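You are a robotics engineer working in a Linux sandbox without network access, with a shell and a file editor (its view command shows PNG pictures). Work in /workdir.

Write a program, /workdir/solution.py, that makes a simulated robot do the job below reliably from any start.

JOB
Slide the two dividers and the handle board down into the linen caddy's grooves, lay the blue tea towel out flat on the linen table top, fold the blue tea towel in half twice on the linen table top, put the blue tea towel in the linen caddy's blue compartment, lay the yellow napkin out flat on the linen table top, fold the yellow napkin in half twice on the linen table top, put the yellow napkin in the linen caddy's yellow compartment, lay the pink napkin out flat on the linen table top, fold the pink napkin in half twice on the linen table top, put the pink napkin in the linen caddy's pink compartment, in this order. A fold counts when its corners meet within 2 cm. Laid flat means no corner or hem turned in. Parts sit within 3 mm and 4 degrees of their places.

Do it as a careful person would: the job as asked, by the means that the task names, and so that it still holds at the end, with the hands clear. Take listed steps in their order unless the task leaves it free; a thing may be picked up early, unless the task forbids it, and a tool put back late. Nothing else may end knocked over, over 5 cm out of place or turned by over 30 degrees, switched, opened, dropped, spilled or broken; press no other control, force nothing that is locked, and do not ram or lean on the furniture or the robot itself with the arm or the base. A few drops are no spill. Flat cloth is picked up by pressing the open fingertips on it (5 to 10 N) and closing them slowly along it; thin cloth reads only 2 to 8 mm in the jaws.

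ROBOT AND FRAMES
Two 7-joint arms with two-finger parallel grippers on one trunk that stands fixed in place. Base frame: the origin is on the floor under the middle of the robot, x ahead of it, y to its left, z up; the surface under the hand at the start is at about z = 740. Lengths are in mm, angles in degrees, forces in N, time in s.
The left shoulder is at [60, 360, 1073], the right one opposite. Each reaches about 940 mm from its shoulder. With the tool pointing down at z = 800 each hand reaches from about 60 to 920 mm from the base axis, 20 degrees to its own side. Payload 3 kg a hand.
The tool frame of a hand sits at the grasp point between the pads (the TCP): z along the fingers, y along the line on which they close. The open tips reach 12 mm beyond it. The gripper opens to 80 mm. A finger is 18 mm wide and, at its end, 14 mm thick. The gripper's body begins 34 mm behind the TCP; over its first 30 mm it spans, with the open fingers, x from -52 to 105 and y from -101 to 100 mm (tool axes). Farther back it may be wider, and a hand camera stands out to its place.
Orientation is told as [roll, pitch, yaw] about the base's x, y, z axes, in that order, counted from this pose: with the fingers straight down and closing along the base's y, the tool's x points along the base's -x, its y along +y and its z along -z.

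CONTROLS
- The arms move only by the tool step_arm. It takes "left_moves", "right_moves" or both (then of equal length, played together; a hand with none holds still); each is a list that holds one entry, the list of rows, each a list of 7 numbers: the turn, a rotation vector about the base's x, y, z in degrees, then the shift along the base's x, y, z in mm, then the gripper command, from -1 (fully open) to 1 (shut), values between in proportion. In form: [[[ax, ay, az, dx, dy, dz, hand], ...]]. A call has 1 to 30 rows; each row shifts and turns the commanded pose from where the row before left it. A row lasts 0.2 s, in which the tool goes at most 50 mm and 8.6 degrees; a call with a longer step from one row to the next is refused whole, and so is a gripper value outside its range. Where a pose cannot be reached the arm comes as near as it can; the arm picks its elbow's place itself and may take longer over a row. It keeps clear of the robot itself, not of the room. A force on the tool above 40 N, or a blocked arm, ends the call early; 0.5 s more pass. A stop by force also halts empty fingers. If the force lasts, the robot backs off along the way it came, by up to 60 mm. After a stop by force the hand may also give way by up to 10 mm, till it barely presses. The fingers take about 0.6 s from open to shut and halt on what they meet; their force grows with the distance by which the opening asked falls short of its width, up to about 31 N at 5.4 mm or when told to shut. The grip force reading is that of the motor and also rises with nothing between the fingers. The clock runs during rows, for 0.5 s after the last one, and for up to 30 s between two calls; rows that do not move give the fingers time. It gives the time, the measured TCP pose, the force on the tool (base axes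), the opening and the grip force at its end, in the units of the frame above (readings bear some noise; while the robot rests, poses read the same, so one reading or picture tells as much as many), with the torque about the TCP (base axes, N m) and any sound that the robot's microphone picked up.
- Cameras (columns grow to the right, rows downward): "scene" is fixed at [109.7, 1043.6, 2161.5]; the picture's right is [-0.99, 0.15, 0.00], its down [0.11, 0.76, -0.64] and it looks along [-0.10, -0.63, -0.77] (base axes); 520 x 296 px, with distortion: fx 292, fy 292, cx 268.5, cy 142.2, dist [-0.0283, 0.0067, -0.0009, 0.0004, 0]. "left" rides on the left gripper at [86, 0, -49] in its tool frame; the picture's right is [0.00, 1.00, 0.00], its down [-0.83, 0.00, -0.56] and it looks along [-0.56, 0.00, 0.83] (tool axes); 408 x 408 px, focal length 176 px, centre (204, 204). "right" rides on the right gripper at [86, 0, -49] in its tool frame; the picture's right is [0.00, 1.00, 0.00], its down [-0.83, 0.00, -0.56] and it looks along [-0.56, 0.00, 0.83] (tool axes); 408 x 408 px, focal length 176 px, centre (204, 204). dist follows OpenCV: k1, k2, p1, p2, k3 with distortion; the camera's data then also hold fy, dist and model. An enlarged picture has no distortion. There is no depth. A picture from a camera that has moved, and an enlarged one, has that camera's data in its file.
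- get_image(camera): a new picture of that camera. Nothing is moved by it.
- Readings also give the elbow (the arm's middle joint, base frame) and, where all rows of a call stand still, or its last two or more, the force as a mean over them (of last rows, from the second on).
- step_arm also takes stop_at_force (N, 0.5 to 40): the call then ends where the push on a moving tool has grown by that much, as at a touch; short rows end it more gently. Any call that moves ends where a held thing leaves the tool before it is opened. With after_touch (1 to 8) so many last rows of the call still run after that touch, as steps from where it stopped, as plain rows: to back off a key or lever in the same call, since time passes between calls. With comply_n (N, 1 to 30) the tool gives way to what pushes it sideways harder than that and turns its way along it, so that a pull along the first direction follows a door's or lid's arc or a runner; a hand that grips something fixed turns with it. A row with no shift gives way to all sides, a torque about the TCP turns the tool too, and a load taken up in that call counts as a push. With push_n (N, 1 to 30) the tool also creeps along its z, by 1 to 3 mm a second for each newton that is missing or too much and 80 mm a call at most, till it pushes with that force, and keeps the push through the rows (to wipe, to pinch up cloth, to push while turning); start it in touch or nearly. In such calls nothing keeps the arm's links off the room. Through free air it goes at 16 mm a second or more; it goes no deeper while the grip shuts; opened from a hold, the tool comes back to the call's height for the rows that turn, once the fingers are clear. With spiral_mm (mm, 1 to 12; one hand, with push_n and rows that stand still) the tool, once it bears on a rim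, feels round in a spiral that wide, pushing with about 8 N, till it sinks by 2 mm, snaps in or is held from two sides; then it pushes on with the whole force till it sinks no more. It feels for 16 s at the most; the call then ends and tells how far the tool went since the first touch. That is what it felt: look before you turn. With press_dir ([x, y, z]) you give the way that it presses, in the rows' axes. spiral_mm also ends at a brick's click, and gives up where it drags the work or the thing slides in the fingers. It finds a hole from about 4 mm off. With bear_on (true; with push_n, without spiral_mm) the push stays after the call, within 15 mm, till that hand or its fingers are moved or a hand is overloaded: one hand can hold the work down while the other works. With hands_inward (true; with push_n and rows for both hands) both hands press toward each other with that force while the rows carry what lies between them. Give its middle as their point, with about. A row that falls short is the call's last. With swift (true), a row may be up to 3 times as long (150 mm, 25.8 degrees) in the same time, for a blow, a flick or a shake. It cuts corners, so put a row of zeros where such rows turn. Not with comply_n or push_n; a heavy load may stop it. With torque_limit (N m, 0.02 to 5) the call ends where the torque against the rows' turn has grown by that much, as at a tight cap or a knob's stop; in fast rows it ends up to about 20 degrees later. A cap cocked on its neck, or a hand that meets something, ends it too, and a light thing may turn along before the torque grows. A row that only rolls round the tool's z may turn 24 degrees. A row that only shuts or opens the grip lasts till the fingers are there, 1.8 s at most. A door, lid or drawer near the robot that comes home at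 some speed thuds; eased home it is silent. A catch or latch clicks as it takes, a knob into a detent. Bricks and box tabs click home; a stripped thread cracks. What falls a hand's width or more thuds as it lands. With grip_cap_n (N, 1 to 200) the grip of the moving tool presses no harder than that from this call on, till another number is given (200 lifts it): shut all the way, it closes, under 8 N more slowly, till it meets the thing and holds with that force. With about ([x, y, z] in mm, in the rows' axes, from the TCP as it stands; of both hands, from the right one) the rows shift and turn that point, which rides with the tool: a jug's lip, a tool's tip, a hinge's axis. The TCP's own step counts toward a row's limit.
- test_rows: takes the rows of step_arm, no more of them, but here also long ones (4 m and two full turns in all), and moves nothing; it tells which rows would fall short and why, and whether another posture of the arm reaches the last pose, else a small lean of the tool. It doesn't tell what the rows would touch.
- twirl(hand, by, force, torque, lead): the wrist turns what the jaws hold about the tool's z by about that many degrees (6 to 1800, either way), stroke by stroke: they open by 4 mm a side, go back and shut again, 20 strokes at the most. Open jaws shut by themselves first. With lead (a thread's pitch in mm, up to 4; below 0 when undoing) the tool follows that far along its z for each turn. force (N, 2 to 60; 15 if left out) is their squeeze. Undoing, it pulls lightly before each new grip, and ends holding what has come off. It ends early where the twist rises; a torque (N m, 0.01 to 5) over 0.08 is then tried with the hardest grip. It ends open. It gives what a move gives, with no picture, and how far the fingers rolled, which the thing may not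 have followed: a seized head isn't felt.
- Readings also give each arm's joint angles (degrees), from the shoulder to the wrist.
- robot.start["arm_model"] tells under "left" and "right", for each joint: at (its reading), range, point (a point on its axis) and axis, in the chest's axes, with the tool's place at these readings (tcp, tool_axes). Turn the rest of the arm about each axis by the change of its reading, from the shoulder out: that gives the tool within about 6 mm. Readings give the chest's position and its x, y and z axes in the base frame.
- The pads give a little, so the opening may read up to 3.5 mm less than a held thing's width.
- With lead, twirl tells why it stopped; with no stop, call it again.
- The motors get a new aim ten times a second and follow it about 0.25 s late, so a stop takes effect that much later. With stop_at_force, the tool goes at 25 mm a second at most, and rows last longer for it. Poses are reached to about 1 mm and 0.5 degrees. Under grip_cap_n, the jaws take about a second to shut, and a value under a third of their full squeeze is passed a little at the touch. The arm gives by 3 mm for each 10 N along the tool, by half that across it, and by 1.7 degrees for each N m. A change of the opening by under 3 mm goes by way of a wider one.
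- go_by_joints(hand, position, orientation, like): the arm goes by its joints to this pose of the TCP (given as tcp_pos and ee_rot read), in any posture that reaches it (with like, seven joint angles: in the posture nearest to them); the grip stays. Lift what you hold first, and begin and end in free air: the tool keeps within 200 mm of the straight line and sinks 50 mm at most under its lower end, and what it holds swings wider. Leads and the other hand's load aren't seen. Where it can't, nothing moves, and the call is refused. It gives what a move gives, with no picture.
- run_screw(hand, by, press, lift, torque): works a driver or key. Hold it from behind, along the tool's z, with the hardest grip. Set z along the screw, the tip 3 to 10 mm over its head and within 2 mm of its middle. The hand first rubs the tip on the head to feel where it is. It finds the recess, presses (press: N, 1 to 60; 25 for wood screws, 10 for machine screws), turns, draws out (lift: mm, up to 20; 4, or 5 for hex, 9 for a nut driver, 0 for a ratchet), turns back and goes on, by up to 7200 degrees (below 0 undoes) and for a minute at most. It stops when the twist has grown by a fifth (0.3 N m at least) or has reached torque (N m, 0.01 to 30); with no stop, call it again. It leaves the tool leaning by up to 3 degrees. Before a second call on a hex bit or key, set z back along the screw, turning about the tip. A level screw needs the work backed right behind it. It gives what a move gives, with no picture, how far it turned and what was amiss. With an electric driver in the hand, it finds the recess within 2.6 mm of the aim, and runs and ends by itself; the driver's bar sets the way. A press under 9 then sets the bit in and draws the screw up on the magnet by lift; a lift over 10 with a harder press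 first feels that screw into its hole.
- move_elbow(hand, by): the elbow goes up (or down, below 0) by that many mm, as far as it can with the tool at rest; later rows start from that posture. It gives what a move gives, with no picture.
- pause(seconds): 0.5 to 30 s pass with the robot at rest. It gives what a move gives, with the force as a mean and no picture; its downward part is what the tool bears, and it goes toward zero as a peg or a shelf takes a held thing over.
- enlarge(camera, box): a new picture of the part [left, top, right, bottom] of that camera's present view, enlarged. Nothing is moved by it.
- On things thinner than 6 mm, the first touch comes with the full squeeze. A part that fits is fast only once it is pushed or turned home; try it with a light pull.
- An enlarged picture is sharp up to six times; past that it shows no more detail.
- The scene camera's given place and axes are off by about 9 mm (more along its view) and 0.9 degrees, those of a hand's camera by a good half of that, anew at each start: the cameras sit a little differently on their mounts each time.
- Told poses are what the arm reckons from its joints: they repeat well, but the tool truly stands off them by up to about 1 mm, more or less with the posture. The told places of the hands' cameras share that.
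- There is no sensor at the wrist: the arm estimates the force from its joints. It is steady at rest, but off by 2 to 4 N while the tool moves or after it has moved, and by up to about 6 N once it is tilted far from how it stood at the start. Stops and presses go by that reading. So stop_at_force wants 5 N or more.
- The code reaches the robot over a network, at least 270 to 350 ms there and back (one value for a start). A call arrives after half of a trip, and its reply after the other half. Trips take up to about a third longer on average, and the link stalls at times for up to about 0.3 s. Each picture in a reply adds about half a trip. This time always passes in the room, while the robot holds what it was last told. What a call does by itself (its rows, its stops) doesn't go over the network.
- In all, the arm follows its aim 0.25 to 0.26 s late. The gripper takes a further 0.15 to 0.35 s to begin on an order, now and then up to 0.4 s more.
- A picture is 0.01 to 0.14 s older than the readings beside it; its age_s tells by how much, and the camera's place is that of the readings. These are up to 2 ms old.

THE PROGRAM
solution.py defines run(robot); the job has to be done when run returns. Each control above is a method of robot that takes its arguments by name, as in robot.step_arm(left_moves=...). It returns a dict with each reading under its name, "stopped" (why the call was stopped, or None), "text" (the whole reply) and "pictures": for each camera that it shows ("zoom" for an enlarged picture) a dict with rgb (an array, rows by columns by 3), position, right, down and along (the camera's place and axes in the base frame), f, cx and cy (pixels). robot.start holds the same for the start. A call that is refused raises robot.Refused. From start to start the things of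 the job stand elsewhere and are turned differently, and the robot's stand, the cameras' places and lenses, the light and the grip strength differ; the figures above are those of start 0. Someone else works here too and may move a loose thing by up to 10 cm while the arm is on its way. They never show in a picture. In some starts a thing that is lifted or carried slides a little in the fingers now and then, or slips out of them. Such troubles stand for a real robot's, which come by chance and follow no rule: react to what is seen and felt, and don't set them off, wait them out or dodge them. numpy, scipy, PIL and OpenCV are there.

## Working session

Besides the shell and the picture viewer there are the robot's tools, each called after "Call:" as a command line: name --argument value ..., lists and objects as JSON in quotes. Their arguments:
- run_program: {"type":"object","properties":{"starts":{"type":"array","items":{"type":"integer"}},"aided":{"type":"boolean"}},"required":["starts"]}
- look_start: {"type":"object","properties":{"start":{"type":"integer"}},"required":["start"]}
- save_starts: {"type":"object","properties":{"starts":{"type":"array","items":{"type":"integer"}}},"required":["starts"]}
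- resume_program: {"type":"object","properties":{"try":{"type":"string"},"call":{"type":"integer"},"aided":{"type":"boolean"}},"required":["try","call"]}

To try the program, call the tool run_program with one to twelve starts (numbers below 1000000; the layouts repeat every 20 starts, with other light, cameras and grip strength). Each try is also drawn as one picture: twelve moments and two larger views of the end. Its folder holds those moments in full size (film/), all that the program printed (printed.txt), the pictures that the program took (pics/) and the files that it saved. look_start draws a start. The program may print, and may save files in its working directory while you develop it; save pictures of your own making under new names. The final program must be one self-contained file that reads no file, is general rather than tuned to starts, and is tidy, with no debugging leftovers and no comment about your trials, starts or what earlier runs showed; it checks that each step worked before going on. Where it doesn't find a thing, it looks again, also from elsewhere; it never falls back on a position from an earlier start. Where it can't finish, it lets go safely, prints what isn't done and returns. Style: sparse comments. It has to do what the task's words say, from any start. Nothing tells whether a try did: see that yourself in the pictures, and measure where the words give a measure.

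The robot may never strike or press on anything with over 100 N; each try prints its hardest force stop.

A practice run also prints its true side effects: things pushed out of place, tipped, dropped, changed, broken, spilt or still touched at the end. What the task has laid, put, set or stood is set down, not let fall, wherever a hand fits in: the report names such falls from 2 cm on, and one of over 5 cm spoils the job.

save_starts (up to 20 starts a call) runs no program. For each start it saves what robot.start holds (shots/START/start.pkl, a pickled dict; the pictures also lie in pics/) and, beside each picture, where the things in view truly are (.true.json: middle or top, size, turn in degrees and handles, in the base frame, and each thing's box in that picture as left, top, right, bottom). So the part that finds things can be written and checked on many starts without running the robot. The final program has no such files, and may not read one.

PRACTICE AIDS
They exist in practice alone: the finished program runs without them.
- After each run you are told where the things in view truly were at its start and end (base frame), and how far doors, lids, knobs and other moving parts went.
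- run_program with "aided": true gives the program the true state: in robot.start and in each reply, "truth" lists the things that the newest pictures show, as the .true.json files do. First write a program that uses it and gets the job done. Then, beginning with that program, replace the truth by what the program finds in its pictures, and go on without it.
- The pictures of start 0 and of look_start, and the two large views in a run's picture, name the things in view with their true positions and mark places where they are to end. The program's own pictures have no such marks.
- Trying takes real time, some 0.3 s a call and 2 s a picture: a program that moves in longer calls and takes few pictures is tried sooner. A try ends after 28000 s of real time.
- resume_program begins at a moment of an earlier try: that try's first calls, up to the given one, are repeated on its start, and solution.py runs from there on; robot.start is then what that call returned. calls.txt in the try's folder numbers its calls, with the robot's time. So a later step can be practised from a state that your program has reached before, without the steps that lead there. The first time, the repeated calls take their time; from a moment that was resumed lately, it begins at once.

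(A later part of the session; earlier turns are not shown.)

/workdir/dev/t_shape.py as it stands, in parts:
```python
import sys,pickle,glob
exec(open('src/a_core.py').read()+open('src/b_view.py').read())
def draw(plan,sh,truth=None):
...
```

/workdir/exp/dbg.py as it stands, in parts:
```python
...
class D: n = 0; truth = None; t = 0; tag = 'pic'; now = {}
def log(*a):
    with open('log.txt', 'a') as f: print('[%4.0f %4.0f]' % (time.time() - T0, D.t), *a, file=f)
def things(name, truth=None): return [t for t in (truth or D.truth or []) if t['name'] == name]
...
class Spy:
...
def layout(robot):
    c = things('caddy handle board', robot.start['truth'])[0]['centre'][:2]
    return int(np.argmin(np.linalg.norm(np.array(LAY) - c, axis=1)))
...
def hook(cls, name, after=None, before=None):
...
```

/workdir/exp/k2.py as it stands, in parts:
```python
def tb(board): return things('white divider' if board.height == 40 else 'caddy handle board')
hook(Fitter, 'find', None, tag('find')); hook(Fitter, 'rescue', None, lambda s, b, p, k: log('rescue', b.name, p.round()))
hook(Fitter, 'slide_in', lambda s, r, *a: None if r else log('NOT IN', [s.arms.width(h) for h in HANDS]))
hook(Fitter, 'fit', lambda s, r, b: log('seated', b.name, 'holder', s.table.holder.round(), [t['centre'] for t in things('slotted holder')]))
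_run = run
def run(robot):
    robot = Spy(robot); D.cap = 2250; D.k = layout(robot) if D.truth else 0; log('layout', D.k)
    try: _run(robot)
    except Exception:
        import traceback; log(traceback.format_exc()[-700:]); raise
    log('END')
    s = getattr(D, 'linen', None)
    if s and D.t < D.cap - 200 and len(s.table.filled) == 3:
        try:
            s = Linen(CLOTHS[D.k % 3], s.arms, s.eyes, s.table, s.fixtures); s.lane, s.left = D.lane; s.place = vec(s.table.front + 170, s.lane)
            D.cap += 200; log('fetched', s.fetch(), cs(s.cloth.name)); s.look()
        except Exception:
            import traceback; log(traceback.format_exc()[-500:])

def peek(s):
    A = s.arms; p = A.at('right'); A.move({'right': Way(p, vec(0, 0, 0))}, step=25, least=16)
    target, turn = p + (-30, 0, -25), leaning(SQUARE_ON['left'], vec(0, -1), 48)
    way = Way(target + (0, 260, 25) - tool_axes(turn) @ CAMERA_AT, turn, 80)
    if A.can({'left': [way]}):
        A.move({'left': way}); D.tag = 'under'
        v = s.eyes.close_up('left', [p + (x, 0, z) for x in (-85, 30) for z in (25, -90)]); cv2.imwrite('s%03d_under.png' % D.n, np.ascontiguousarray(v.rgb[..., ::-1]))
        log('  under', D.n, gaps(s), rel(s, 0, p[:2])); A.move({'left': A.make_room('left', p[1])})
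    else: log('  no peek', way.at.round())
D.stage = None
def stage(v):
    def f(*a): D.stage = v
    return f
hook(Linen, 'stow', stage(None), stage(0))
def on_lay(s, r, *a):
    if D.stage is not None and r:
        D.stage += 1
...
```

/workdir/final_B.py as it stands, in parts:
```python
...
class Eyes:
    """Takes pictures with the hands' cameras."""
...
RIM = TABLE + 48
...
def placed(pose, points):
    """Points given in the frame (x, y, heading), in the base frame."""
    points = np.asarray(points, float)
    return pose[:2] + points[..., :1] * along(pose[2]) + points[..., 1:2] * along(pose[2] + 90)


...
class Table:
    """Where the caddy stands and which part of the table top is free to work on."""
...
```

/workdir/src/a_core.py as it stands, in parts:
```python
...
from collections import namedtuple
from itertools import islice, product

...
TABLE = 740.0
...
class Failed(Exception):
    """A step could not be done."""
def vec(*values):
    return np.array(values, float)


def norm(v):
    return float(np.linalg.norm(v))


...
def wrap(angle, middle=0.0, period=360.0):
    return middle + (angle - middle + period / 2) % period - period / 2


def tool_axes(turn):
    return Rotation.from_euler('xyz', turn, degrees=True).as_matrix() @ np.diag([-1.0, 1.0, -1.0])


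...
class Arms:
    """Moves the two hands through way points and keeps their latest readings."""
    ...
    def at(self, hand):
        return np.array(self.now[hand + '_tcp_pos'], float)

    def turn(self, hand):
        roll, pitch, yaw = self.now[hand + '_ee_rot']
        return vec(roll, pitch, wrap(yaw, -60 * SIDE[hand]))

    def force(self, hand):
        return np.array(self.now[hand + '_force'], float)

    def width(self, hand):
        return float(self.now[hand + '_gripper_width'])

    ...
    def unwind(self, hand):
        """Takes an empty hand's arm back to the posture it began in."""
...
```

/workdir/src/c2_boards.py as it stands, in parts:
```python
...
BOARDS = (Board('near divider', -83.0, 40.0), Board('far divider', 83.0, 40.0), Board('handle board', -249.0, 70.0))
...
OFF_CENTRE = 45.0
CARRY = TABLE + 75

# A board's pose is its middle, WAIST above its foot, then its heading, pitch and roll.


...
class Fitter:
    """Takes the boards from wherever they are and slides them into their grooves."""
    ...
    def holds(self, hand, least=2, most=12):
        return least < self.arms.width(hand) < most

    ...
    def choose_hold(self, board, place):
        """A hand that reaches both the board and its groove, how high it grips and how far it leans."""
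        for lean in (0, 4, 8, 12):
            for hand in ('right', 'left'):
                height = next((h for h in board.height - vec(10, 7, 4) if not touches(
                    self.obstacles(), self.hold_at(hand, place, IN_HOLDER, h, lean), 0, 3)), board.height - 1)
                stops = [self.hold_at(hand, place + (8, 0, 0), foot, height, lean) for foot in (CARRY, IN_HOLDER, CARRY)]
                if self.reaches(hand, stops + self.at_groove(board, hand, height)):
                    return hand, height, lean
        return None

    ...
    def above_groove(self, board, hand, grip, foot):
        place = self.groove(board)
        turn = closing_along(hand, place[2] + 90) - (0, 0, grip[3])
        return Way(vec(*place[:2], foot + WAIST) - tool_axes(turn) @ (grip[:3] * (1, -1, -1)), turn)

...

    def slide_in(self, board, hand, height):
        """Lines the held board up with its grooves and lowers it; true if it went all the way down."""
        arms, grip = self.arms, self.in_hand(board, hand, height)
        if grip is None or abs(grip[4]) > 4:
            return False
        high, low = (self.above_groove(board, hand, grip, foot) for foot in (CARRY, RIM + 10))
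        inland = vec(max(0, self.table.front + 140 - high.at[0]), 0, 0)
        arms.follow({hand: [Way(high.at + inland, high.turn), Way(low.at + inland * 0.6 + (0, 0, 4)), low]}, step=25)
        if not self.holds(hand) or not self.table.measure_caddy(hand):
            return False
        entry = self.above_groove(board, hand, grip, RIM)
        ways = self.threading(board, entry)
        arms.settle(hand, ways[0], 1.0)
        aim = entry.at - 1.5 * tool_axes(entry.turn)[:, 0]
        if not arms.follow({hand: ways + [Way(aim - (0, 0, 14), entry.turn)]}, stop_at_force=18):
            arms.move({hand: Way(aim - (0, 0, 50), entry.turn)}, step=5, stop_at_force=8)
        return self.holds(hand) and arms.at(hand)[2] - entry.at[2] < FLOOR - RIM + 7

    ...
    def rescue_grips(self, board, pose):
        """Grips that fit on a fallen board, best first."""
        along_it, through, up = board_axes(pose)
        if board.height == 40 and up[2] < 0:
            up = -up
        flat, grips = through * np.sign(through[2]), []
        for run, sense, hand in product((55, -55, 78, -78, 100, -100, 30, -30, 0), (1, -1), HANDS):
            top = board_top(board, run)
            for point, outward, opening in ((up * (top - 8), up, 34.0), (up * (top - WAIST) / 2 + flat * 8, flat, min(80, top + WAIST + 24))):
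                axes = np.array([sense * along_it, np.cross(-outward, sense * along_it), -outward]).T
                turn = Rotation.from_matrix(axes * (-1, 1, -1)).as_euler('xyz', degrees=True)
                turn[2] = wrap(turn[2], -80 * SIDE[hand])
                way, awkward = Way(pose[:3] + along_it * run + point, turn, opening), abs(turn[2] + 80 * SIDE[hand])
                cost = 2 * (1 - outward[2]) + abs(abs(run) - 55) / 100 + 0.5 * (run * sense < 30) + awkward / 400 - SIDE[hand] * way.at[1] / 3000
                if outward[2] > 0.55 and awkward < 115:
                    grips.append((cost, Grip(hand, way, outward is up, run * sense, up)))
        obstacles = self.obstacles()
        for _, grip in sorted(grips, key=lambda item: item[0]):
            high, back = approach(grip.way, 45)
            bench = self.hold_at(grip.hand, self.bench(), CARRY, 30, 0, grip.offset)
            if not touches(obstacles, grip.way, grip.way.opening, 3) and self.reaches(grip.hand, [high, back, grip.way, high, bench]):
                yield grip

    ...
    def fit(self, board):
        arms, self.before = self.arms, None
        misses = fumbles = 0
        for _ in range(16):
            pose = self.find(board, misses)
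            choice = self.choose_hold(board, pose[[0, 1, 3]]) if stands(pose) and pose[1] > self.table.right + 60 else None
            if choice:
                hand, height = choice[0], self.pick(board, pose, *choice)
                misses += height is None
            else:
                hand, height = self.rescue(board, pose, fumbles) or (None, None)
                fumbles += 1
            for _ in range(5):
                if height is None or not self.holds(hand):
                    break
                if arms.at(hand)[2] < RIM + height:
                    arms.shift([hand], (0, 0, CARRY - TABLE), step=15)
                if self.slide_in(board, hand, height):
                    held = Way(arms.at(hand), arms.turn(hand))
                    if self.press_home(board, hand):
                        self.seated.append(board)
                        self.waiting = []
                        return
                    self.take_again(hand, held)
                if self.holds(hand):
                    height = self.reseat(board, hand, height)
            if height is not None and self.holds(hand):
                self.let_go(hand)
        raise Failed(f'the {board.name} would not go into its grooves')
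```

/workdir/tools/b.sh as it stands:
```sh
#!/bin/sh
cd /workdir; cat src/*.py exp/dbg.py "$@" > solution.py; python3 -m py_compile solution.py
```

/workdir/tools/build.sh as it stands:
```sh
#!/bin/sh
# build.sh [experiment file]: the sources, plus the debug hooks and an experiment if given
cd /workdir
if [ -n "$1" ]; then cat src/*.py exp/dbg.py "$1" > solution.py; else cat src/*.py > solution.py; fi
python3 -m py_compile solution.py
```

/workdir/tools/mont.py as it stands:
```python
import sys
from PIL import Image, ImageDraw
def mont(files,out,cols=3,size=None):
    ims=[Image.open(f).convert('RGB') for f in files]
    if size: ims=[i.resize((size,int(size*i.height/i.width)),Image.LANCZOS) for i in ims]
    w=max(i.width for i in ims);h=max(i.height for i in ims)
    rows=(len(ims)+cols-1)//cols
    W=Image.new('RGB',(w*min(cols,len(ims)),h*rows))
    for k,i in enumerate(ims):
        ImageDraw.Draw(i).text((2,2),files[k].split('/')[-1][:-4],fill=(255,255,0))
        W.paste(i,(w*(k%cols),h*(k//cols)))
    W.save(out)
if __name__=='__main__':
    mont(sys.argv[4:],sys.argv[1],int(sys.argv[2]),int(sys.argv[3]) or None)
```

View /tmp/a.png

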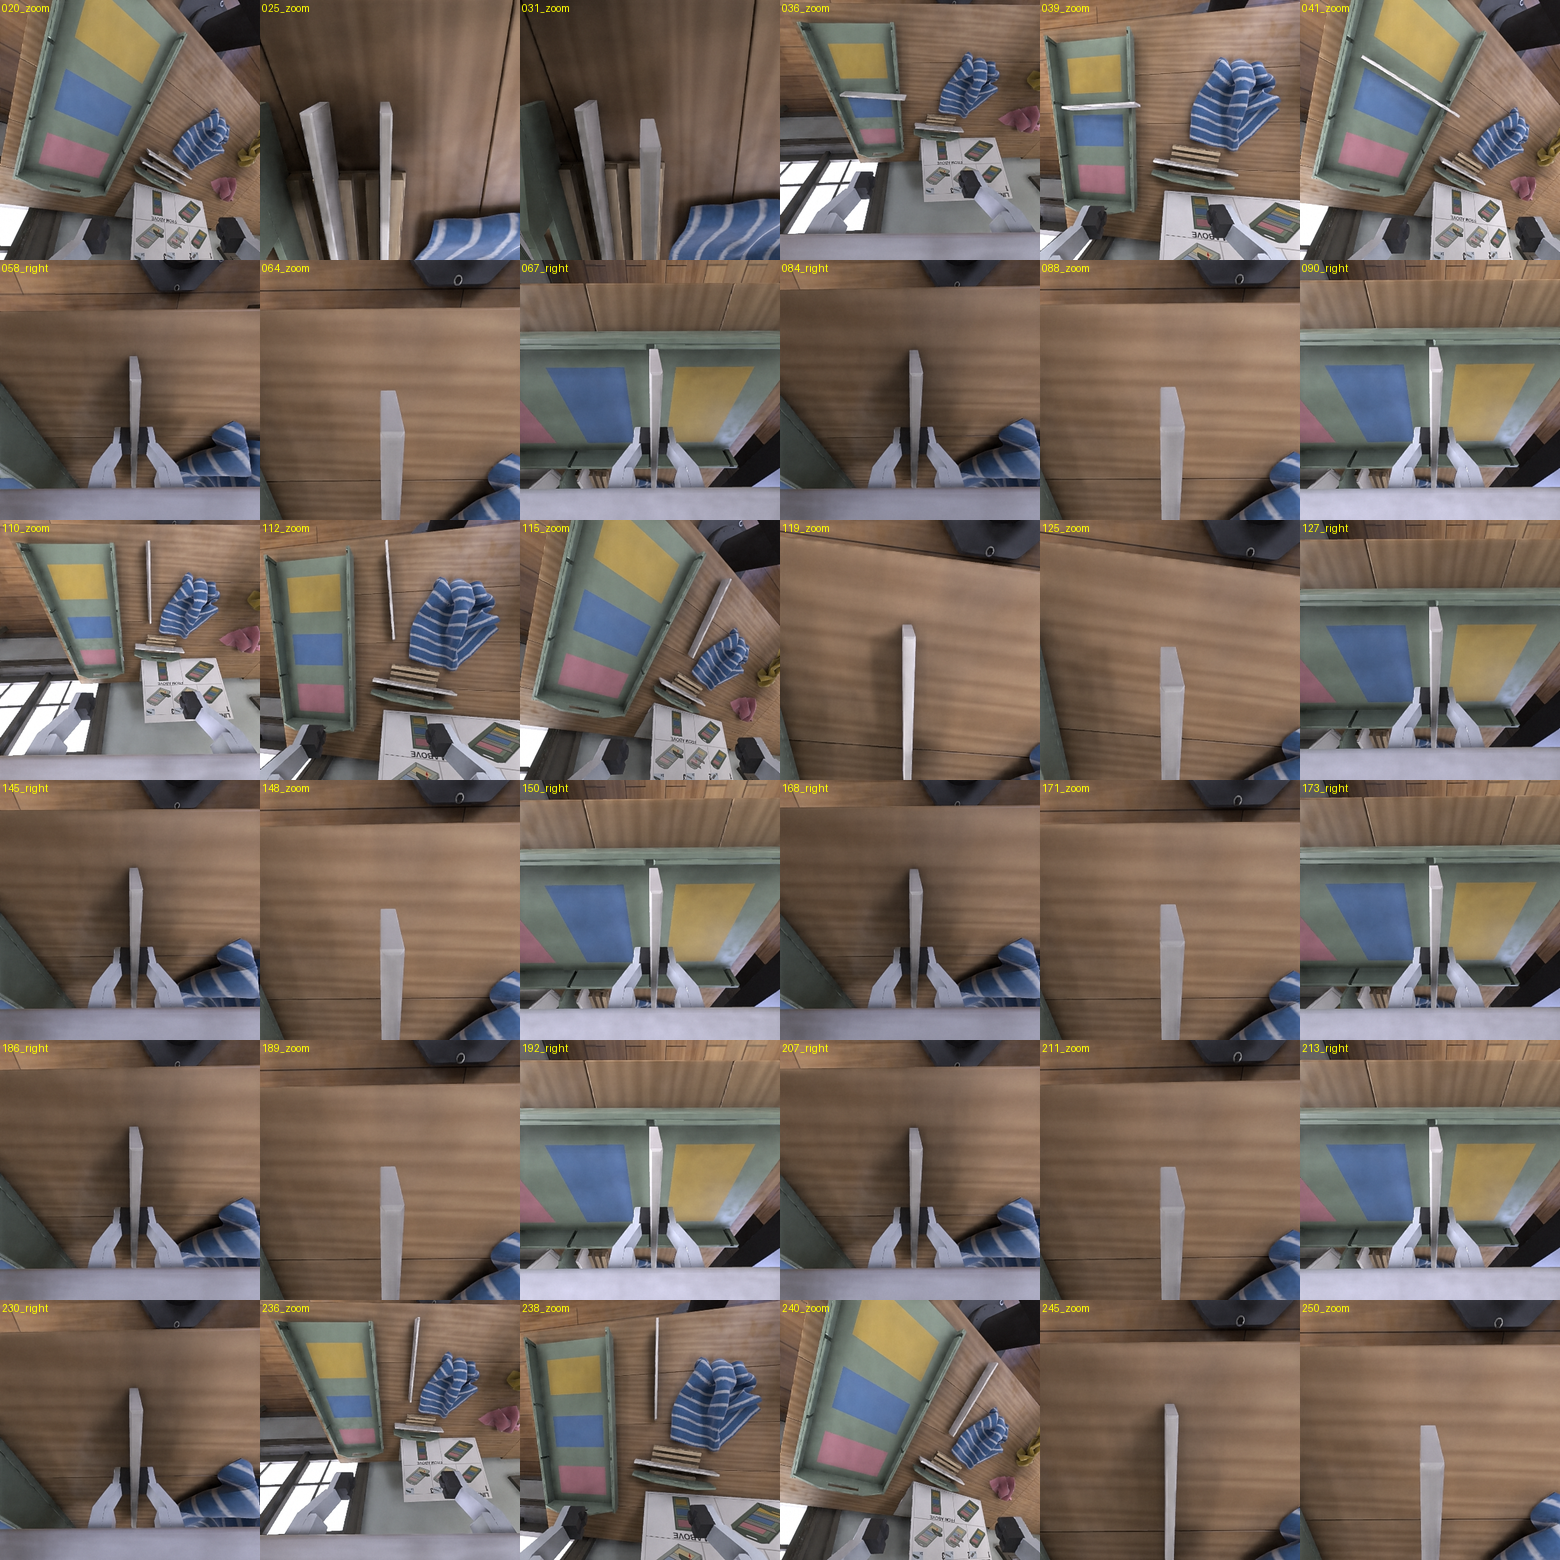

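```bash
cd /workdir; python3 - <<'E'
p='src/c2_boards.py'; s=open(p).read()
def rep(a,b):
    global s
    assert s.count(a)==1,(a,s.count(a)); s=s.replace(a,b)
rep("through * np.sign(through[2]), []","through * np.copysign(1, through[2]), []")
rep("CARRY = TABLE + 75\n","CARRY = TABLE + 75\n# How far the aim is shifted along and across a board in one attempt after another.\nNUDGES = ((0, 0), (2.5, 0), (1, 3), (1, -3), (-2.5, 0), (4.5, 0), (0, 0), (-1.5, 3), (-1.5, -3))\n")
rep("def slide_in(self, board, hand, height):","def slide_in(self, board, hand, height, nudge):")
rep('''        entry = self.above_groove(board, hand, grip, RIM)
''','''        entry = self.above_groove(board, hand, grip, RIM)
        entry = entry._replace(at=entry.at + tool_axes(entry.turn)[:, :2] @ nudge)
''')
rep("        misses = fumbles = 0\n","        misses, fumbles, nudges = 0, 0, cycle(NUDGES)\n")
rep("if self.slide_in(board, hand, height):","if self.slide_in(board, hand, height, next(nudges)):")
rep('''        for lean in (0, 4, 8, 12):
            for hand in ('right', 'left'):
''','''        for afresh, lean in product((False, True), (0, 4, 8, 12)):
            for hand in ('right', 'left'):
                if afresh and not lean:
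                    self.arms.unwind(hand)
''')
open(p,'w').write(s)
p='src/a_core.py'; s=open(p).read(); rep("import islice","import cycle, islice"); open(p,'w').write(s)
open('exp/k8.py','w').write('''
def tb(board): return things('white divider' if board.height == 40 else 'caddy handle board')
hook(Fitter, 'find', lambda s, r, *a: log('find', r.round())); hook(Fitter, 'rescue', None, lambda s, b, p, k: log('rescue', b.name, p.round()))
hook(Fitter, 'choose_hold', lambda s, r, *a: log(' hold', r)); hook(Arms, 'unwind', None, lambda s, h: log(' unwind', h, s.now[h + '_joint angles']))
_can = Arms.can
def can(s, ways, step=1e6, swing=30.0):
    rows, _ = s.rows(ways, step, 1, swing)
    t = s.robot.test_rows(**{h + '_moves': [rows[h][:30]] for h in rows})['text']
    if 'fall short' in t and D.k == 0: log('  cannot', t[:330].replace(chr(10), ' '))
    return 'fall short' not in t
Arms.can = can
def on_thread(s, b, entry):
    h = 'right' if s.holds('right') else 'left'; c = things('linen caddy'); t = min(tb(b), key=lambda t: norm(np.subtract(t['centre'], s.arms.at(h))), default=None)
    if not (c and t): return
    c = c[0]; cp = vec(*c['centre'][:2], c['yaw'] + 90); g = placed(cp, (b.groove, 0)); A = tool_axes(entry.turn)
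    err = np.array(t['centre'][:2]) + (entry.at - s.arms.at(h))[:2] - g
    log(' aim', b.name, 'along %.1f across %.1f yaw %.1f' % (err @ A[:2, 0], err @ A[:2, 1], wrap(t['yaw'] + entry.turn[2] - s.arms.turn(h)[2] - c['yaw'], 0, 180)), 'tilt', t['tilt'], 'caddy err', (s.table.caddy - cp).round(1), 'grip', D.grip)
hook(Fitter, 'threading', None, on_thread); hook(Fitter, 'in_hand', lambda s, r, *a: setattr(D, 'grip', r))
def on_in(s, r, b, h, height, n):
    log('IN' if r else 'NOT IN', n, s.arms.width(h), 'z', round(s.arms.at(h)[2] - height - 740), s.arms.force(h))
    if D.t > 255: raise Failed('too long')
hook(Fitter, 'slide_in', on_in); hook(Fitter, 'press_home', lambda s, r, *a: log(' home', r))
def late(*a):
    if D.t > 255: raise Failed('too long')
hook(Fitter, 'find', None, late)
def run(robot):
    robot = Spy(robot); D.k = layout(robot); log('layout', D.k)
    a = Arms(robot); e = Eyes(robot, a)
    try:
        T = Table(a, e); log('mount', e.mount['right']); F = Fitter(a, e, T); [F.fit(b) for b in BOARDS]
    except Failed as f: log('FAILED', f)
    except Exception:
        import traceback; log(traceback.format_exc()[-700:])
    log('END')
''')
E
tools/b.sh exp/k8.py; python3 tools/mont.py /tmp/a.png 8 190 $(ls runs/073_start1006/pics/*.png | sed -n 47,86p);  python3 tools/mont.py /tmp/c.png 8 190 $(ls runs/073_start1009/pics/*.png | tail -40)
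```

```text
(no output)
```

Call:
run_program --starts '[1000,1006,1026,1020,1039,1029]' --aided true

```text
start 1000: the program ran to its end; ended at 271 s after 156 calls; force stops 1, the hardest at 40 N; side effects: none; picture: runs/074_start1000/film.png
truly, at the start (base frame, mm): caddy handle board middle [809.0, -18.0, 780.0], turned -91.0 degrees; white divider middle [733.0, -17.0, 765.0], turned -91.0 degrees; white divider middle [771.0, -17.0, 765.0], turned -91.0 degrees; blue tea towel middle [599.0, 7.0, 757.0], its own corners [[565.0, 61.0, 741.0], [482.0, -31.0, 741.0], [678.0, -35.0, 741.0], [622.0, 133.0, 741.0]], 40% lying open; linen table top top [724.0, -11.0, 740.0], turned -90.0 degrees; linen caddy's blue compartment top [676.0, -395.0, 748.0], turned -90.0 degrees; yellow napkin middle [493.0, 292.0, 757.0], its own corners [[410.0, 374.0, 744.0], [403.0, 260.0, 741.0], [506.0, 206.0, 741.0], [608.0, 329.0, 744.0]], 34% lying open; linen caddy's yellow compartment top [510.0, -395.0, 748.0], turned -90.0 degrees; pink napkin middle [718.0, 392.0, 756.0], its own corners [[726.0, 502.0, 741.0], [744.0, 440.0, 741.0], [769.0, 369.0, 751.0], [646.0, 418.0, 741.0]], 29% lying open; linen caddy's pink compartment top [842.0, -395.0, 748.0], turned -90.0 degrees; linen caddy middle [676.0, -395.0, 779.0], turned -90.0 degrees; slotted holder middle [771.0, -17.0, 748.0], turned -91.0 degrees
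truly, at the end (base frame, mm): caddy handle board middle [814.0, -15.0, 780.0], turned -93.0 degrees; white divider middle [593.0, -393.0, 768.0], turned -90.0 degrees; white divider middle [782.0, 65.0, 765.0], turned -93.0 degrees; blue tea towel middle [599.0, 7.0, 757.0], its own corners [[565.0, 61.0, 741.0], [482.0, -31.0, 741.0], [678.0, -35.0, 741.0], [622.0, 133.0, 741.0]], 40% lying open; linen table top top [724.0, -11.0, 740.0], turned -90.0 degrees; linen caddy's blue compartment top [676.0, -393.0, 748.0], turned -90.0 degrees; yellow napkin middle [493.0, 292.0, 757.0], its own corners [[410.0, 374.0, 744.0], [403.0, 260.0, 741.0], [506.0, 206.0, 741.0], [608.0, 329.0, 744.0]], 34% lying open; linen caddy's yellow compartment top [510.0, -393.0, 748.0], turned -90.0 degrees; pink napkin middle [718.0, 392.0, 756.0], its own corners [[726.0, 502.0, 741.0], [744.0, 440.0, 741.0], [769.0, 369.0, 751.0], [646.0, 418.0, 741.0]], 29% lying open; linen caddy's pink compartment top [842.0, -394.0, 748.0], turned -90.0 degrees; slotted holder middle [776.0, -13.0, 748.0], turned -93.0 degrees; caddy leaflet middle [970.0, 59.0, 873.0], turned -90.0 degrees; linen caddy middle [676.0, -393.0, 779.0], turned -90.0 degrees

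start 1006: the program ran to its end; ended at 230 s after 117 calls; force stops 0; side effects: none; picture: runs/074_start1006/film.png
truly, at the start (base frame, mm): caddy handle board middle [770.0, -196.0, 780.0], turned -98.0 degrees; white divider middle [695.0, -185.0, 765.0], turned -98.0 degrees; white divider middle [732.0, -190.0, 765.0], turned -98.0 degrees; blue tea towel middle [550.0, -94.0, 756.0], its own corners [[515.0, -39.0, 741.0], [432.0, -131.0, 741.0], [628.0, -136.0, 741.0], [572.0, 33.0, 741.0]], 41% lying open; linen table top top [674.0, -111.0, 740.0], turned -90.0 degrees; linen caddy's blue compartment top [626.0, -495.0, 748.0], turned -90.0 degrees; yellow napkin middle [457.0, 201.0, 758.0], its own corners [[363.0, 270.0, 763.0], [369.0, 144.0, 741.0], [491.0, 135.0, 744.0], [544.0, 285.0, 742.0]], 34% lying open; linen caddy's yellow compartment top [460.0, -495.0, 748.0], turned -90.0 degrees; pink napkin middle [725.0, 250.0, 757.0], its own corners [[764.0, 358.0, 743.0], [742.0, 293.0, 741.0], [707.0, 106.0, 741.0], [652.0, 273.0, 741.0]], 33% lying open; linen caddy's pink compartment top [792.0, -495.0, 748.0], turned -90.0 degrees; slotted holder middle [732.0, -190.0, 748.0], turned -98.0 degrees; linen caddy middle [626.0, -495.0, 779.0], turned -90.0 degrees; caddy leaflet middle [922.0, -67.0, 873.0], turned -91.0 degrees
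truly, at the end (base frame, mm): caddy handle board middle [376.0, -492.0, 783.0], turned -90.0 degrees; white divider middle [542.0, -491.0, 768.0], turned -90.0 degrees; white divider middle [708.0, -492.0, 768.0], turned -90.0 degrees; blue tea towel middle [550.0, -94.0, 756.0], its own corners [[515.0, -39.0, 741.0], [432.0, -131.0, 741.0], [628.0, -136.0, 741.0], [572.0, 33.0, 741.0]], 41% lying open; linen table top top [674.0, -111.0, 740.0], turned -90.0 degrees; linen caddy's blue compartment top [625.0, -492.0, 748.0], turned -90.0 degrees; yellow napkin middle [457.0, 201.0, 758.0], its own corners [[363.0, 270.0, 763.0], [369.0, 144.0, 741.0], [491.0, 135.0, 744.0], [544.0, 285.0, 742.0]], 34% lying open; linen caddy's yellow compartment top [459.0, -491.0, 748.0], turned -90.0 degrees; pink napkin middle [725.0, 250.0, 757.0], its own corners [[764.0, 358.0, 743.0], [742.0, 293.0, 741.0], [707.0, 106.0, 741.0], [652.0, 273.0, 741.0]], 33% lying open; linen caddy's pink compartment top [791.0, -492.0, 748.0], turned -90.0 degrees; linen caddy middle [625.0, -492.0, 779.0], turned -90.0 degrees

start 1026: the program ran to its end; ended at 245 s after 126 calls; force stops 0; side effects: none; picture: runs/074_start1026/film.png
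truly, at the start (base frame, mm): caddy handle board middle [770.0, -195.0, 780.0], turned -98.0 degrees; white divider middle [695.0, -184.0, 765.0], turned -98.0 degrees; white divider middle [732.0, -190.0, 765.0], turned -98.0 degrees; blue tea towel middle [550.0, -93.0, 756.0], its own corners [[515.0, -39.0, 741.0], [432.0, -131.0, 741.0], [628.0, -135.0, 741.0], [572.0, 33.0, 741.0]], 41% lying open; linen table top top [674.0, -111.0, 740.0], turned -90.0 degrees; linen caddy's blue compartment top [626.0, -495.0, 748.0], turned -90.0 degrees; yellow napkin middle [457.0, 201.0, 758.0], its own corners [[362.0, 270.0, 763.0], [369.0, 144.0, 741.0], [490.0, 135.0, 744.0], [544.0, 285.0, 742.0]], 34% lying open; linen caddy's yellow compartment top [460.0, -495.0, 748.0], turned -90.0 degrees; pink napkin middle [725.0, 251.0, 757.0], its own corners [[764.0, 358.0, 743.0], [742.0, 293.0, 741.0], [707.0, 106.0, 741.0], [652.0, 273.0, 741.0]], 33% lying open; linen caddy's pink compartment top [792.0, -495.0, 748.0], turned -90.0 degrees; linen caddy middle [626.0, -495.0, 779.0], turned -90.0 degrees; slotted holder middle [732.0, -190.0, 748.0], turned -98.0 degrees; caddy leaflet middle [922.0, -66.0, 873.0], turned -91.0 degrees
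truly, at the end (base frame, mm): caddy handle board middle [377.0, -493.0, 783.0], turned -90.0 degrees; white divider middle [543.0, -493.0, 768.0], turned -90.0 degrees; white divider middle [709.0, -493.0, 768.0], turned -90.0 degrees; blue tea towel middle [550.0, -93.0, 756.0], its own corners [[515.0, -39.0, 741.0], [432.0, -131.0, 741.0], [628.0, -135.0, 741.0], [572.0, 33.0, 741.0]], 41% lying open; linen table top top [674.0, -111.0, 740.0], turned -90.0 degrees; linen caddy's blue compartment top [626.0, -493.0, 748.0], turned -90.0 degrees; yellow napkin middle [457.0, 201.0, 758.0], its own corners [[362.0, 270.0, 763.0], [369.0, 144.0, 741.0], [490.0, 135.0, 744.0], [544.0, 285.0, 742.0]], 34% lying open; linen caddy's yellow compartment top [460.0, -493.0, 748.0], turned -90.0 degrees; pink napkin middle [725.0, 251.0, 757.0], its own corners [[764.0, 358.0, 743.0], [742.0, 293.0, 741.0], [707.0, 106.0, 741.0], [652.0, 273.0, 741.0]], 33% lying open; linen caddy's pink compartment top [792.0, -493.0, 748.0], turned -90.0 degrees; linen caddy middle [626.0, -493.0, 779.0], turned -90.0 degrees

start 1020: the program ran to its end; ended at 268 s after 138 calls; force stops 0; side effects: none; picture: runs/074_start1020/film.png
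truly, at the start (base frame, mm): caddy handle board middle [809.0, -18.0, 780.0], turned -91.0 degrees; white divider middle [733.0, -16.0, 765.0], turned -91.0 degrees; white divider middle [771.0, -17.0, 765.0], turned -91.0 degrees; blue tea towel middle [599.0, 7.0, 757.0], its own corners [[565.0, 61.0, 741.0], [482.0, -31.0, 741.0], [678.0, -35.0, 741.0], [622.0, 133.0, 741.0]], 40% lying open; linen table top top [724.0, -11.0, 740.0], turned -90.0 degrees; linen caddy's blue compartment top [676.0, -395.0, 748.0], turned -90.0 degrees; yellow napkin middle [493.0, 292.0, 757.0], its own corners [[410.0, 374.0, 744.0], [403.0, 261.0, 741.0], [506.0, 206.0, 741.0], [608.0, 329.0, 744.0]], 34% lying open; linen caddy's yellow compartment top [510.0, -395.0, 748.0], turned -90.0 degrees; pink napkin middle [717.0, 392.0, 756.0], its own corners [[726.0, 502.0, 741.0], [744.0, 440.0, 741.0], [769.0, 370.0, 751.0], [646.0, 418.0, 741.0]], 29% lying open; linen caddy's pink compartment top [842.0, -395.0, 748.0], turned -90.0 degrees; linen caddy middle [676.0, -395.0, 779.0], turned -90.0 degrees; slotted holder middle [771.0, -17.0, 748.0], turned -91.0 degrees
truly, at the end (base frame, mm): caddy handle board middle [426.0, -393.0, 783.0], turned -90.0 degrees; white divider middle [592.0, -392.0, 768.0], turned -90.0 degrees; white divider middle [758.0, -393.0, 768.0], turned -90.0 degrees; blue tea towel middle [599.0, 7.0, 757.0], its own corners [[565.0, 61.0, 741.0], [482.0, -31.0, 741.0], [677.0, -35.0, 741.0], [622.0, 133.0, 741.0]], 40% lying open; linen table top top [724.0, -11.0, 740.0], turned -90.0 degrees; linen caddy's blue compartment top [676.0, -392.0, 748.0], turned -90.0 degrees; yellow napkin middle [493.0, 292.0, 757.0], its own corners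 [[410.0, 374.0, 744.0], [403.0, 261.0, 741.0], [506.0, 206.0, 741.0], [608.0, 329.0, 744.0]], 34% lying open; linen caddy's yellow compartment top [510.0, -392.0, 748.0], turned -90.0 degrees; pink napkin middle [717.0, 392.0, 756.0], its own corners [[726.0, 502.0, 741.0], [744.0, 440.0, 741.0], [769.0, 370.0, 751.0], [646.0, 418.0, 741.0]], 29% lying open; linen caddy's pink compartment top [842.0, -392.0, 748.0], turned -90.0 degrees; linen caddy middle [676.0, -392.0, 779.0], turned -90.0 degrees

start 1039: the program ran to its end; ended at 270 s after 140 calls; force stops 0; side effects: ln end is still touched; picture: runs/074_start1039/film.png
truly, at the start (base frame, mm): caddy handle board middle [771.0, -191.0, 780.0], turned -106.0 degrees; white divider middle [697.0, -171.0, 765.0], turned -106.0 degrees; white divider middle [734.0, -181.0, 765.0], turned -106.0 degrees; blue tea towel middle [550.0, -93.0, 756.0], its own corners [[515.0, -39.0, 741.0], [432.0, -131.0, 741.0], [628.0, -135.0, 741.0], [572.0, 33.0, 741.0]], 41% lying open; linen table top top [674.0, -111.0, 740.0], turned -90.0 degrees; linen caddy's blue compartment top [626.0, -495.0, 748.0], turned -90.0 degrees; yellow napkin middle [462.0, 302.0, 759.0], its own corners [[368.0, 382.0, 772.0], [385.0, 246.0, 741.0], [499.0, 230.0, 741.0], [570.0, 355.0, 742.0]], 30% lying open; linen caddy's yellow compartment top [460.0, -495.0, 748.0], turned -90.0 degrees; pink napkin middle [747.0, 252.0, 758.0], its own corners [[738.0, 355.0, 741.0], [764.0, 291.0, 741.0], [784.0, 201.0, 755.0], [701.0, 285.0, 741.0]], 30% lying open; linen caddy's pink compartment top [792.0, -495.0, 748.0], turned -90.0 degrees; linen caddy middle [626.0, -495.0, 779.0], turned -90.0 degrees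; slotted holder middle [734.0, -181.0, 748.0], turned -106.0 degrees
truly, at the end (base frame, mm): caddy handle board middle [377.0, -491.0, 783.0], turned -90.0 degrees; white divider middle [542.0, -493.0, 768.0], turned -90.0 degrees; white divider middle [708.0, -492.0, 768.0], turned -90.0 degrees; blue tea towel middle [550.0, -93.0, 756.0], its own corners [[515.0, -39.0, 741.0], [432.0, -131.0, 741.0], [628.0, -135.0, 741.0], [572.0, 33.0, 741.0]], 41% lying open; linen table top top [674.0, -111.0, 740.0], turned -90.0 degrees; linen caddy's blue compartment top [626.0, -493.0, 748.0], turned -90.0 degrees; yellow napkin middle [462.0, 302.0, 759.0], its own corners [[368.0, 382.0, 772.0], [385.0, 246.0, 741.0], [499.0, 230.0, 741.0], [570.0, 355.0, 742.0]], 30% lying open; linen caddy's yellow compartment top [460.0, -492.0, 748.0], turned -90.0 degrees; pink napkin middle [747.0, 252.0, 758.0], its own corners [[738.0, 355.0, 741.0], [764.0, 291.0, 741.0], [784.0, 201.0, 755.0], [701.0, 285.0, 741.0]], 30% lying open; linen caddy's pink compartment top [792.0, -493.0, 748.0], turned -90.0 degrees; linen caddy middle [626.0, -493.0, 779.0], turned -90.0 degrees

start 1029: the program ran to its end; ended at 260 s after 120 calls; force stops 0; side effects: none; picture: runs/074_start1029/film.png
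truly, at the start (base frame, mm): caddy handle board middle [671.0, 31.0, 780.0], turned -88.0 degrees; white divider middle [595.0, 29.0, 765.0], turned -88.0 degrees; white divider middle [633.0, 30.0, 765.0], turned -88.0 degrees; blue tea towel middle [450.0, 156.0, 756.0], its own corners [[415.0, 211.0, 741.0], [332.0, 119.0, 741.0], [528.0, 114.0, 741.0], [472.0, 283.0, 741.0]], 41% lying open; linen table top top [574.0, 139.0, 740.0], turned -90.0 degrees; linen caddy's blue compartment top [526.0, -245.0, 748.0], turned -90.0 degrees; yellow napkin middle [358.0, 530.0, 757.0], its own corners [[260.0, 586.0, 741.0], [297.0, 460.0, 741.0], [402.0, 467.0, 741.0], [465.0, 592.0, 746.0]], 32% lying open; linen caddy's yellow compartment top [360.0, -245.0, 748.0], turned -90.0 degrees; pink napkin middle [623.0, 498.0, 756.0], its own corners [[675.0, 605.0, 753.0], [643.0, 554.0, 741.0], [635.0, 372.0, 741.0], [568.0, 532.0, 741.0]], 29% lying open; linen caddy's pink compartment top [692.0, -245.0, 748.0], turned -90.0 degrees; slotted holder middle [633.0, 30.0, 748.0], turned -88.0 degrees; caddy leaflet middle [818.0, 200.0, 873.0], turned -90.0 degrees; linen caddy middle [526.0, -245.0, 779.0], turned -90.0 degrees
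truly, at the end (base frame, mm): caddy handle board middle [677.0, 31.0, 780.0], turned -88.0 degrees; white divider middle [444.0, -244.0, 768.0], turned -90.0 degrees; white divider middle [611.0, -244.0, 768.0], turned -90.0 degrees; blue tea towel middle [450.0, 156.0, 756.0], its own corners [[415.0, 211.0, 741.0], [332.0, 119.0, 741.0], [528.0, 114.0, 741.0], [472.0, 283.0, 741.0]], 41% lying open; linen table top top [574.0, 139.0, 740.0], turned -90.0 degrees; linen caddy's blue compartment top [527.0, -244.0, 748.0], turned -90.0 degrees; yellow napkin middle [358.0, 530.0, 757.0], its own corners [[260.0, 586.0, 741.0], [297.0, 460.0, 741.0], [402.0, 467.0, 741.0], [465.0, 592.0, 746.0]], 32% lying open; linen caddy's yellow compartment top [361.0, -244.0, 748.0], turned -90.0 degrees; pink napkin middle [623.0, 498.0, 756.0], its own corners [[675.0, 605.0, 753.0], [643.0, 554.0, 741.0], [635.0, 372.0, 741.0], [568.0, 532.0, 741.0]], 29% lying open; linen caddy's pink compartment top [693.0, -244.0, 748.0], turned -90.0 degrees; linen caddy middle [527.0, -244.0, 779.0], turned -90.0 degrees; slotted holder middle [634.0, 30.0, 748.0], turned -88.0 degrees
```

```bash
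cd /workdir; for s in 1000 1006 1026 1020 1039 1029; do echo == $s; cut -c7-330 runs/074_start$s/log.txt | awk '/cannot/{n++; if(n>5) next} {print}' | grep -v "home True\| hold ('right\|REACH"; done; tools/build.sh
```

```text
== 1000
   0] layout 0
  18] mount [3.6 1.4 0.6 0.1 0.1 0.3]
  30] find [735. -21. 765.  88.   0.   0.]
  50]  aim near divider along -0.7 across -0.4 yaw 0.1 tilt 1 caddy err [-0.1 -1.9 -0.8] grip [-45.5  -0.1 -18.6   0.   -2.3   0.4]
  80] IN (0, 0) 5.2 z 9 [-0.1 -0.7  0.8]
 103] find [877.  77. 765. -90.   0.   0.]
 103]   cannot right hand would fall short: row 2, 3, 4, 5, 6 (row 2: the arm is stretched; short by 31.0 mm and 3.0 degrees; another posture of the arm reaches the last pose)
 103]   cannot left hand would fall short: row 3, 4, 5, 6, 7 (row 3: the arm is stretched; short by 58.0 mm and 0.0 degrees; no clear posture reaches the last pose from here)
 103]   cannot right hand would fall short: row 2, 3, 4, 5, 6 (row 2: joint 3 at its end (1 is at the shoulder); short by 9.0 mm and 1.0 degrees; another posture of the arm reaches the last pose)
 103]   cannot left hand would fall short: row 3, 4, 5, 6, 7 (row 3: the arm is stretched; short by 40.0 mm and 0.0 degrees; no clear posture reaches the last pose from here)
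 103]   cannot right hand would fall short: row 3, 4, 5, 6 (row 3: the arm is stretched; short by 164.0 mm and 20.0 degrees; another posture of the arm reaches the last pose)
 103]  unwind right [-137.4, -28.2, 117.5, 82.2, 36.8, 100.3, -51.3]
 113]  unwind left [-3.8, -34.0, 4.4, 149.9, 2.8, 64.3, -91.0]
 118]  hold None
 118] rescue far divider [877.  77. 765. -90.   0.   0.]
 130] find [864. 142. 766.  84.  10. -28.]
 130] rescue far divider [864. 142. 766.  84.  10. -28.]
 150] find [769. -19. 777.  85.  11. 136.]
 150] rescue far divider [769. -19. 777.  85.  11. 136.]
 166] STOP stopped in row 16 (left hand): the force on the tool passed its limit at 40 N (the reading ['left_moves'] [([768.5, 80.5, 796.8], [1.1, 0.1, 0.3]), ([666.5, -353.9, 1153.7], [0.0, -0.1, -0.2])]
 184] find [770.  65. 795. -91.  -1.  55.]
 184] rescue far divider [770.  65. 795. -91.  -1.  55.]
 219] find [783.  65. 770. -92.  -0. 160.]
 219] rescue far divider [783.  65. 770. -92.  -0. 160.]
 252] find [784.  66. 770. -91.   0. 159.]
 252] rescue far divider [784.  66. 770. -91.   0. 159.]
 271] FAILED too long
 271] END
== 1006
   0] layout 6
  18] mount [-3.7 -2.7 -7.3  0.1 -0.   0.6]
  30] find [ 693. -182.  765.  -98.    0.    0.]
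  49]  aim near divider along 0.5 across 0.3 yaw -0.2 tilt 1 caddy err [-0.4  0.1  0.1] grip [-45.   -0.2 -18.8   0.1  -0.9   0.4]
  79] IN (0, 0) 5.2 z 8 [-0.5 -0.1 -0.1]
 104] find [ 731. -189.  765.  -98.    0.    0.]
 124]  aim far divider along -0.5 across 0.4 yaw -0.2 tilt 0 caddy err [-1.  -0.  -0.1] grip [-44.8  -0.9 -19.6   0.2   0.   -0.1]
 149] IN (0, 0) 5.2 z 8 [ 0.4  1.5 -0.6]
 171] find [ 772. -194.  765.   83.    0.    0.]
 190]  aim handle board along -0.1 across 0.9 yaw 0.4 tilt 1 caddy err [-1.2  0.4  0.2] grip [-45.2  -0.1 -48.8  -0.1  -0.    0.5]
 215] IN (0, 0) 5.5 z 8 [0.9 0.4 1.3]
 230] END
== 1026
   0] layout 6
  18] mount [ 3.  -0.7 -3.9  0.6 -0.2 -0.1]
  30] find [ 694. -183.  765.   82.    0.    0.]
  51]  aim near divider along -0.6 across -0.3 yaw 0.2 tilt 0 caddy err [0.3 0.8 0.3] grip [-45.4   0.4 -19.3   0.2  -2.3  -0.3]
  82] IN (0, 0) 4.9 z 8 [ 0.6 -0.9  3.5]
 106] find [ 731. -189.  765.  -98.    0.    0.]
 125]  aim far divider along -0.4 across 0.1 yaw -0.3 tilt 0 caddy err [ 0.1  0.2 -0. ] grip [-44.8   0.1 -19.1   0.2  -1.8  -0.4]
 156] IN (0, 0) 4.9 z 8 [-0.1 -2.6  0.3]
 181] find [ 774. -194.  765.  -97.    0.    0.]
 201]  aim handle board along 0.1 across 0.3 yaw -0.1 tilt 0 caddy err [ 0.1  0.1 -0.2] grip [-45.1   0.7 -49.   -0.   -0.3   0.2]
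 231] IN (0, 0) 5.6 z 8 [-0.3 -2.9  2.4]
 245] END
== 1020
   0] layout 0
  19] mount [-3.5 -3.9  4.1  0.   0.1  0.3]
  31] find [733. -13. 765.  89.   0.   0.]
  52]  aim near divider along -0.2 across 0.1 yaw 0.5 tilt 1 caddy err [-1.2 -0.2 -0.3] grip [-45.9  -0.2 -19.6  -0.5   0.2   0.1]
  82] IN (0, 0) 5.3 z 8 [0.7 0.8 2.1]
 106] find [771. -15. 765. -91.   0.   0.]
 130] find [771. -15. 765.  89.   0.   0.]
 152]  aim far divider along 1.1 across 0.0 yaw -0.1 tilt 1 caddy err [-1.7 -0.  -0.6] grip [-46.5  -1.1 -18.9  -0.3  -0.3   0.9]
 177] IN (0, 0) 5.3 z 8 [1.5 1.  2.9]
 201] find [810. -17. 765. -91.   0.   0.]
 201]   cannot right hand would fall short: row 2, 3, 4 (row 2: the arm is stretched; short by 11.0 mm and 1.0 degrees; another posture of the arm reaches the last pose)
 201]   cannot left hand would fall short: row 3, 4, 5 (row 3: the arm is stretched; short by 24.0 mm and 0.0 degrees; another posture of the arm reaches the last pose)
 223]  aim handle board along 1.5 across 0.9 yaw 0.1 tilt 0 caddy err [-1.9 -2.6 -0.6] grip [-46.4  -0.6 -49.2  -1.   -0.5  -4.7]
 254] IN (0, 0) 5.5 z 9 [ 1.1 -1.7  1.3]
 268] END
== 1039
   0] layout 19
  18] mount [ 0.8  0.3  5.2  0.1 -0.1 -0.1]
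  31] find [ 698. -171.  765. -106.    0.    0.]
  51]  aim near divider along -0.0 across 1.4 yaw 0.6 tilt 0 caddy err [1.9 0.9 0.1] grip [-44.7   2.4 -18.7  -0.1  -0.6  -0. ]
  79] IN (0, 0) 5.5 z 8 [0.4 0.1 3.1]
 104] find [ 734. -185.  765.   74.    0.    0.]
 126] find [ 733. -187.  765.   74.    0.    0.]
 148] find [ 735. -184.  771.   75.   -0.    9.]
 170]  aim far divider along 1.0 across 0.8 yaw -0.2 tilt 1 caddy err [ 1.8  0.2 -0.2] grip [-44.8   2.5 -19.   -0.   -0.5  -0.5]
 198] IN (0, 0) 5.5 z 8 [ 0.6 -0.8  2.5]
 221] find [ 770. -192.  765.   75.    0.    0.]
 240]  aim handle board along -0.3 across 0.3 yaw 0.1 tilt 0 caddy err [ 1.9  1.1 -0.1] grip [-44.4   2.  -49.2   0.   -3.4  -0.3]
 270] IN (0, 0) 5.8 z 8 [ 0.3 -0.2  0.3]
 270] FAILED too long
 270] END
== 1029
   0] layout 9
  22] mount [-3.3 -4.7  6.8 -0.2  0.6 -0.7]
  31] find [596.  32. 765. -88.   0.   0.]
  51]  aim near divider along -0.3 across 1.5 yaw 1.0 tilt 0 caddy err [0.7 2.2 0.4] grip [-45.7   2.2 -18.9  -0.6  -2.7   0.9]
  81] NOT IN (0, 0) 5.2 z 18 [-2.4 -0.3  4.5]
  99]  aim near divider along 0.7 across -1.0 yaw 0.2 tilt 1 caddy err [0.9 2.2 0.4] grip [-45.7  -0.1  -9.9   0.   -1.    0. ]
 129] IN (2.5, 0) 5.7 z 8 [-3.1 -0.4  0.1]
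 154] find [634.  33. 765. -88.   0.   0.]
 174]  aim far divider along -0.2 across 1.5 yaw 1.2 tilt 0 caddy err [0.6 0.9 0.3] grip [-44.6   2.2 -19.4  -0.4  -2.3   1.4]
 199] NOT IN (0, 0) 5.2 z 18 [-0.3 -0.4  2.3]
 219]  aim far divider along 0.9 across -0.1 yaw 0.5 tilt 0 caddy err [0.7 0.9 0.3] grip [-45.1   0.   -9.9   0.   -0.8  -0.1]
 246] IN (2.5, 0) 5.7 z 8 [-2.  -1.3  1.4]
 260] FAILED too long
 260] END
```

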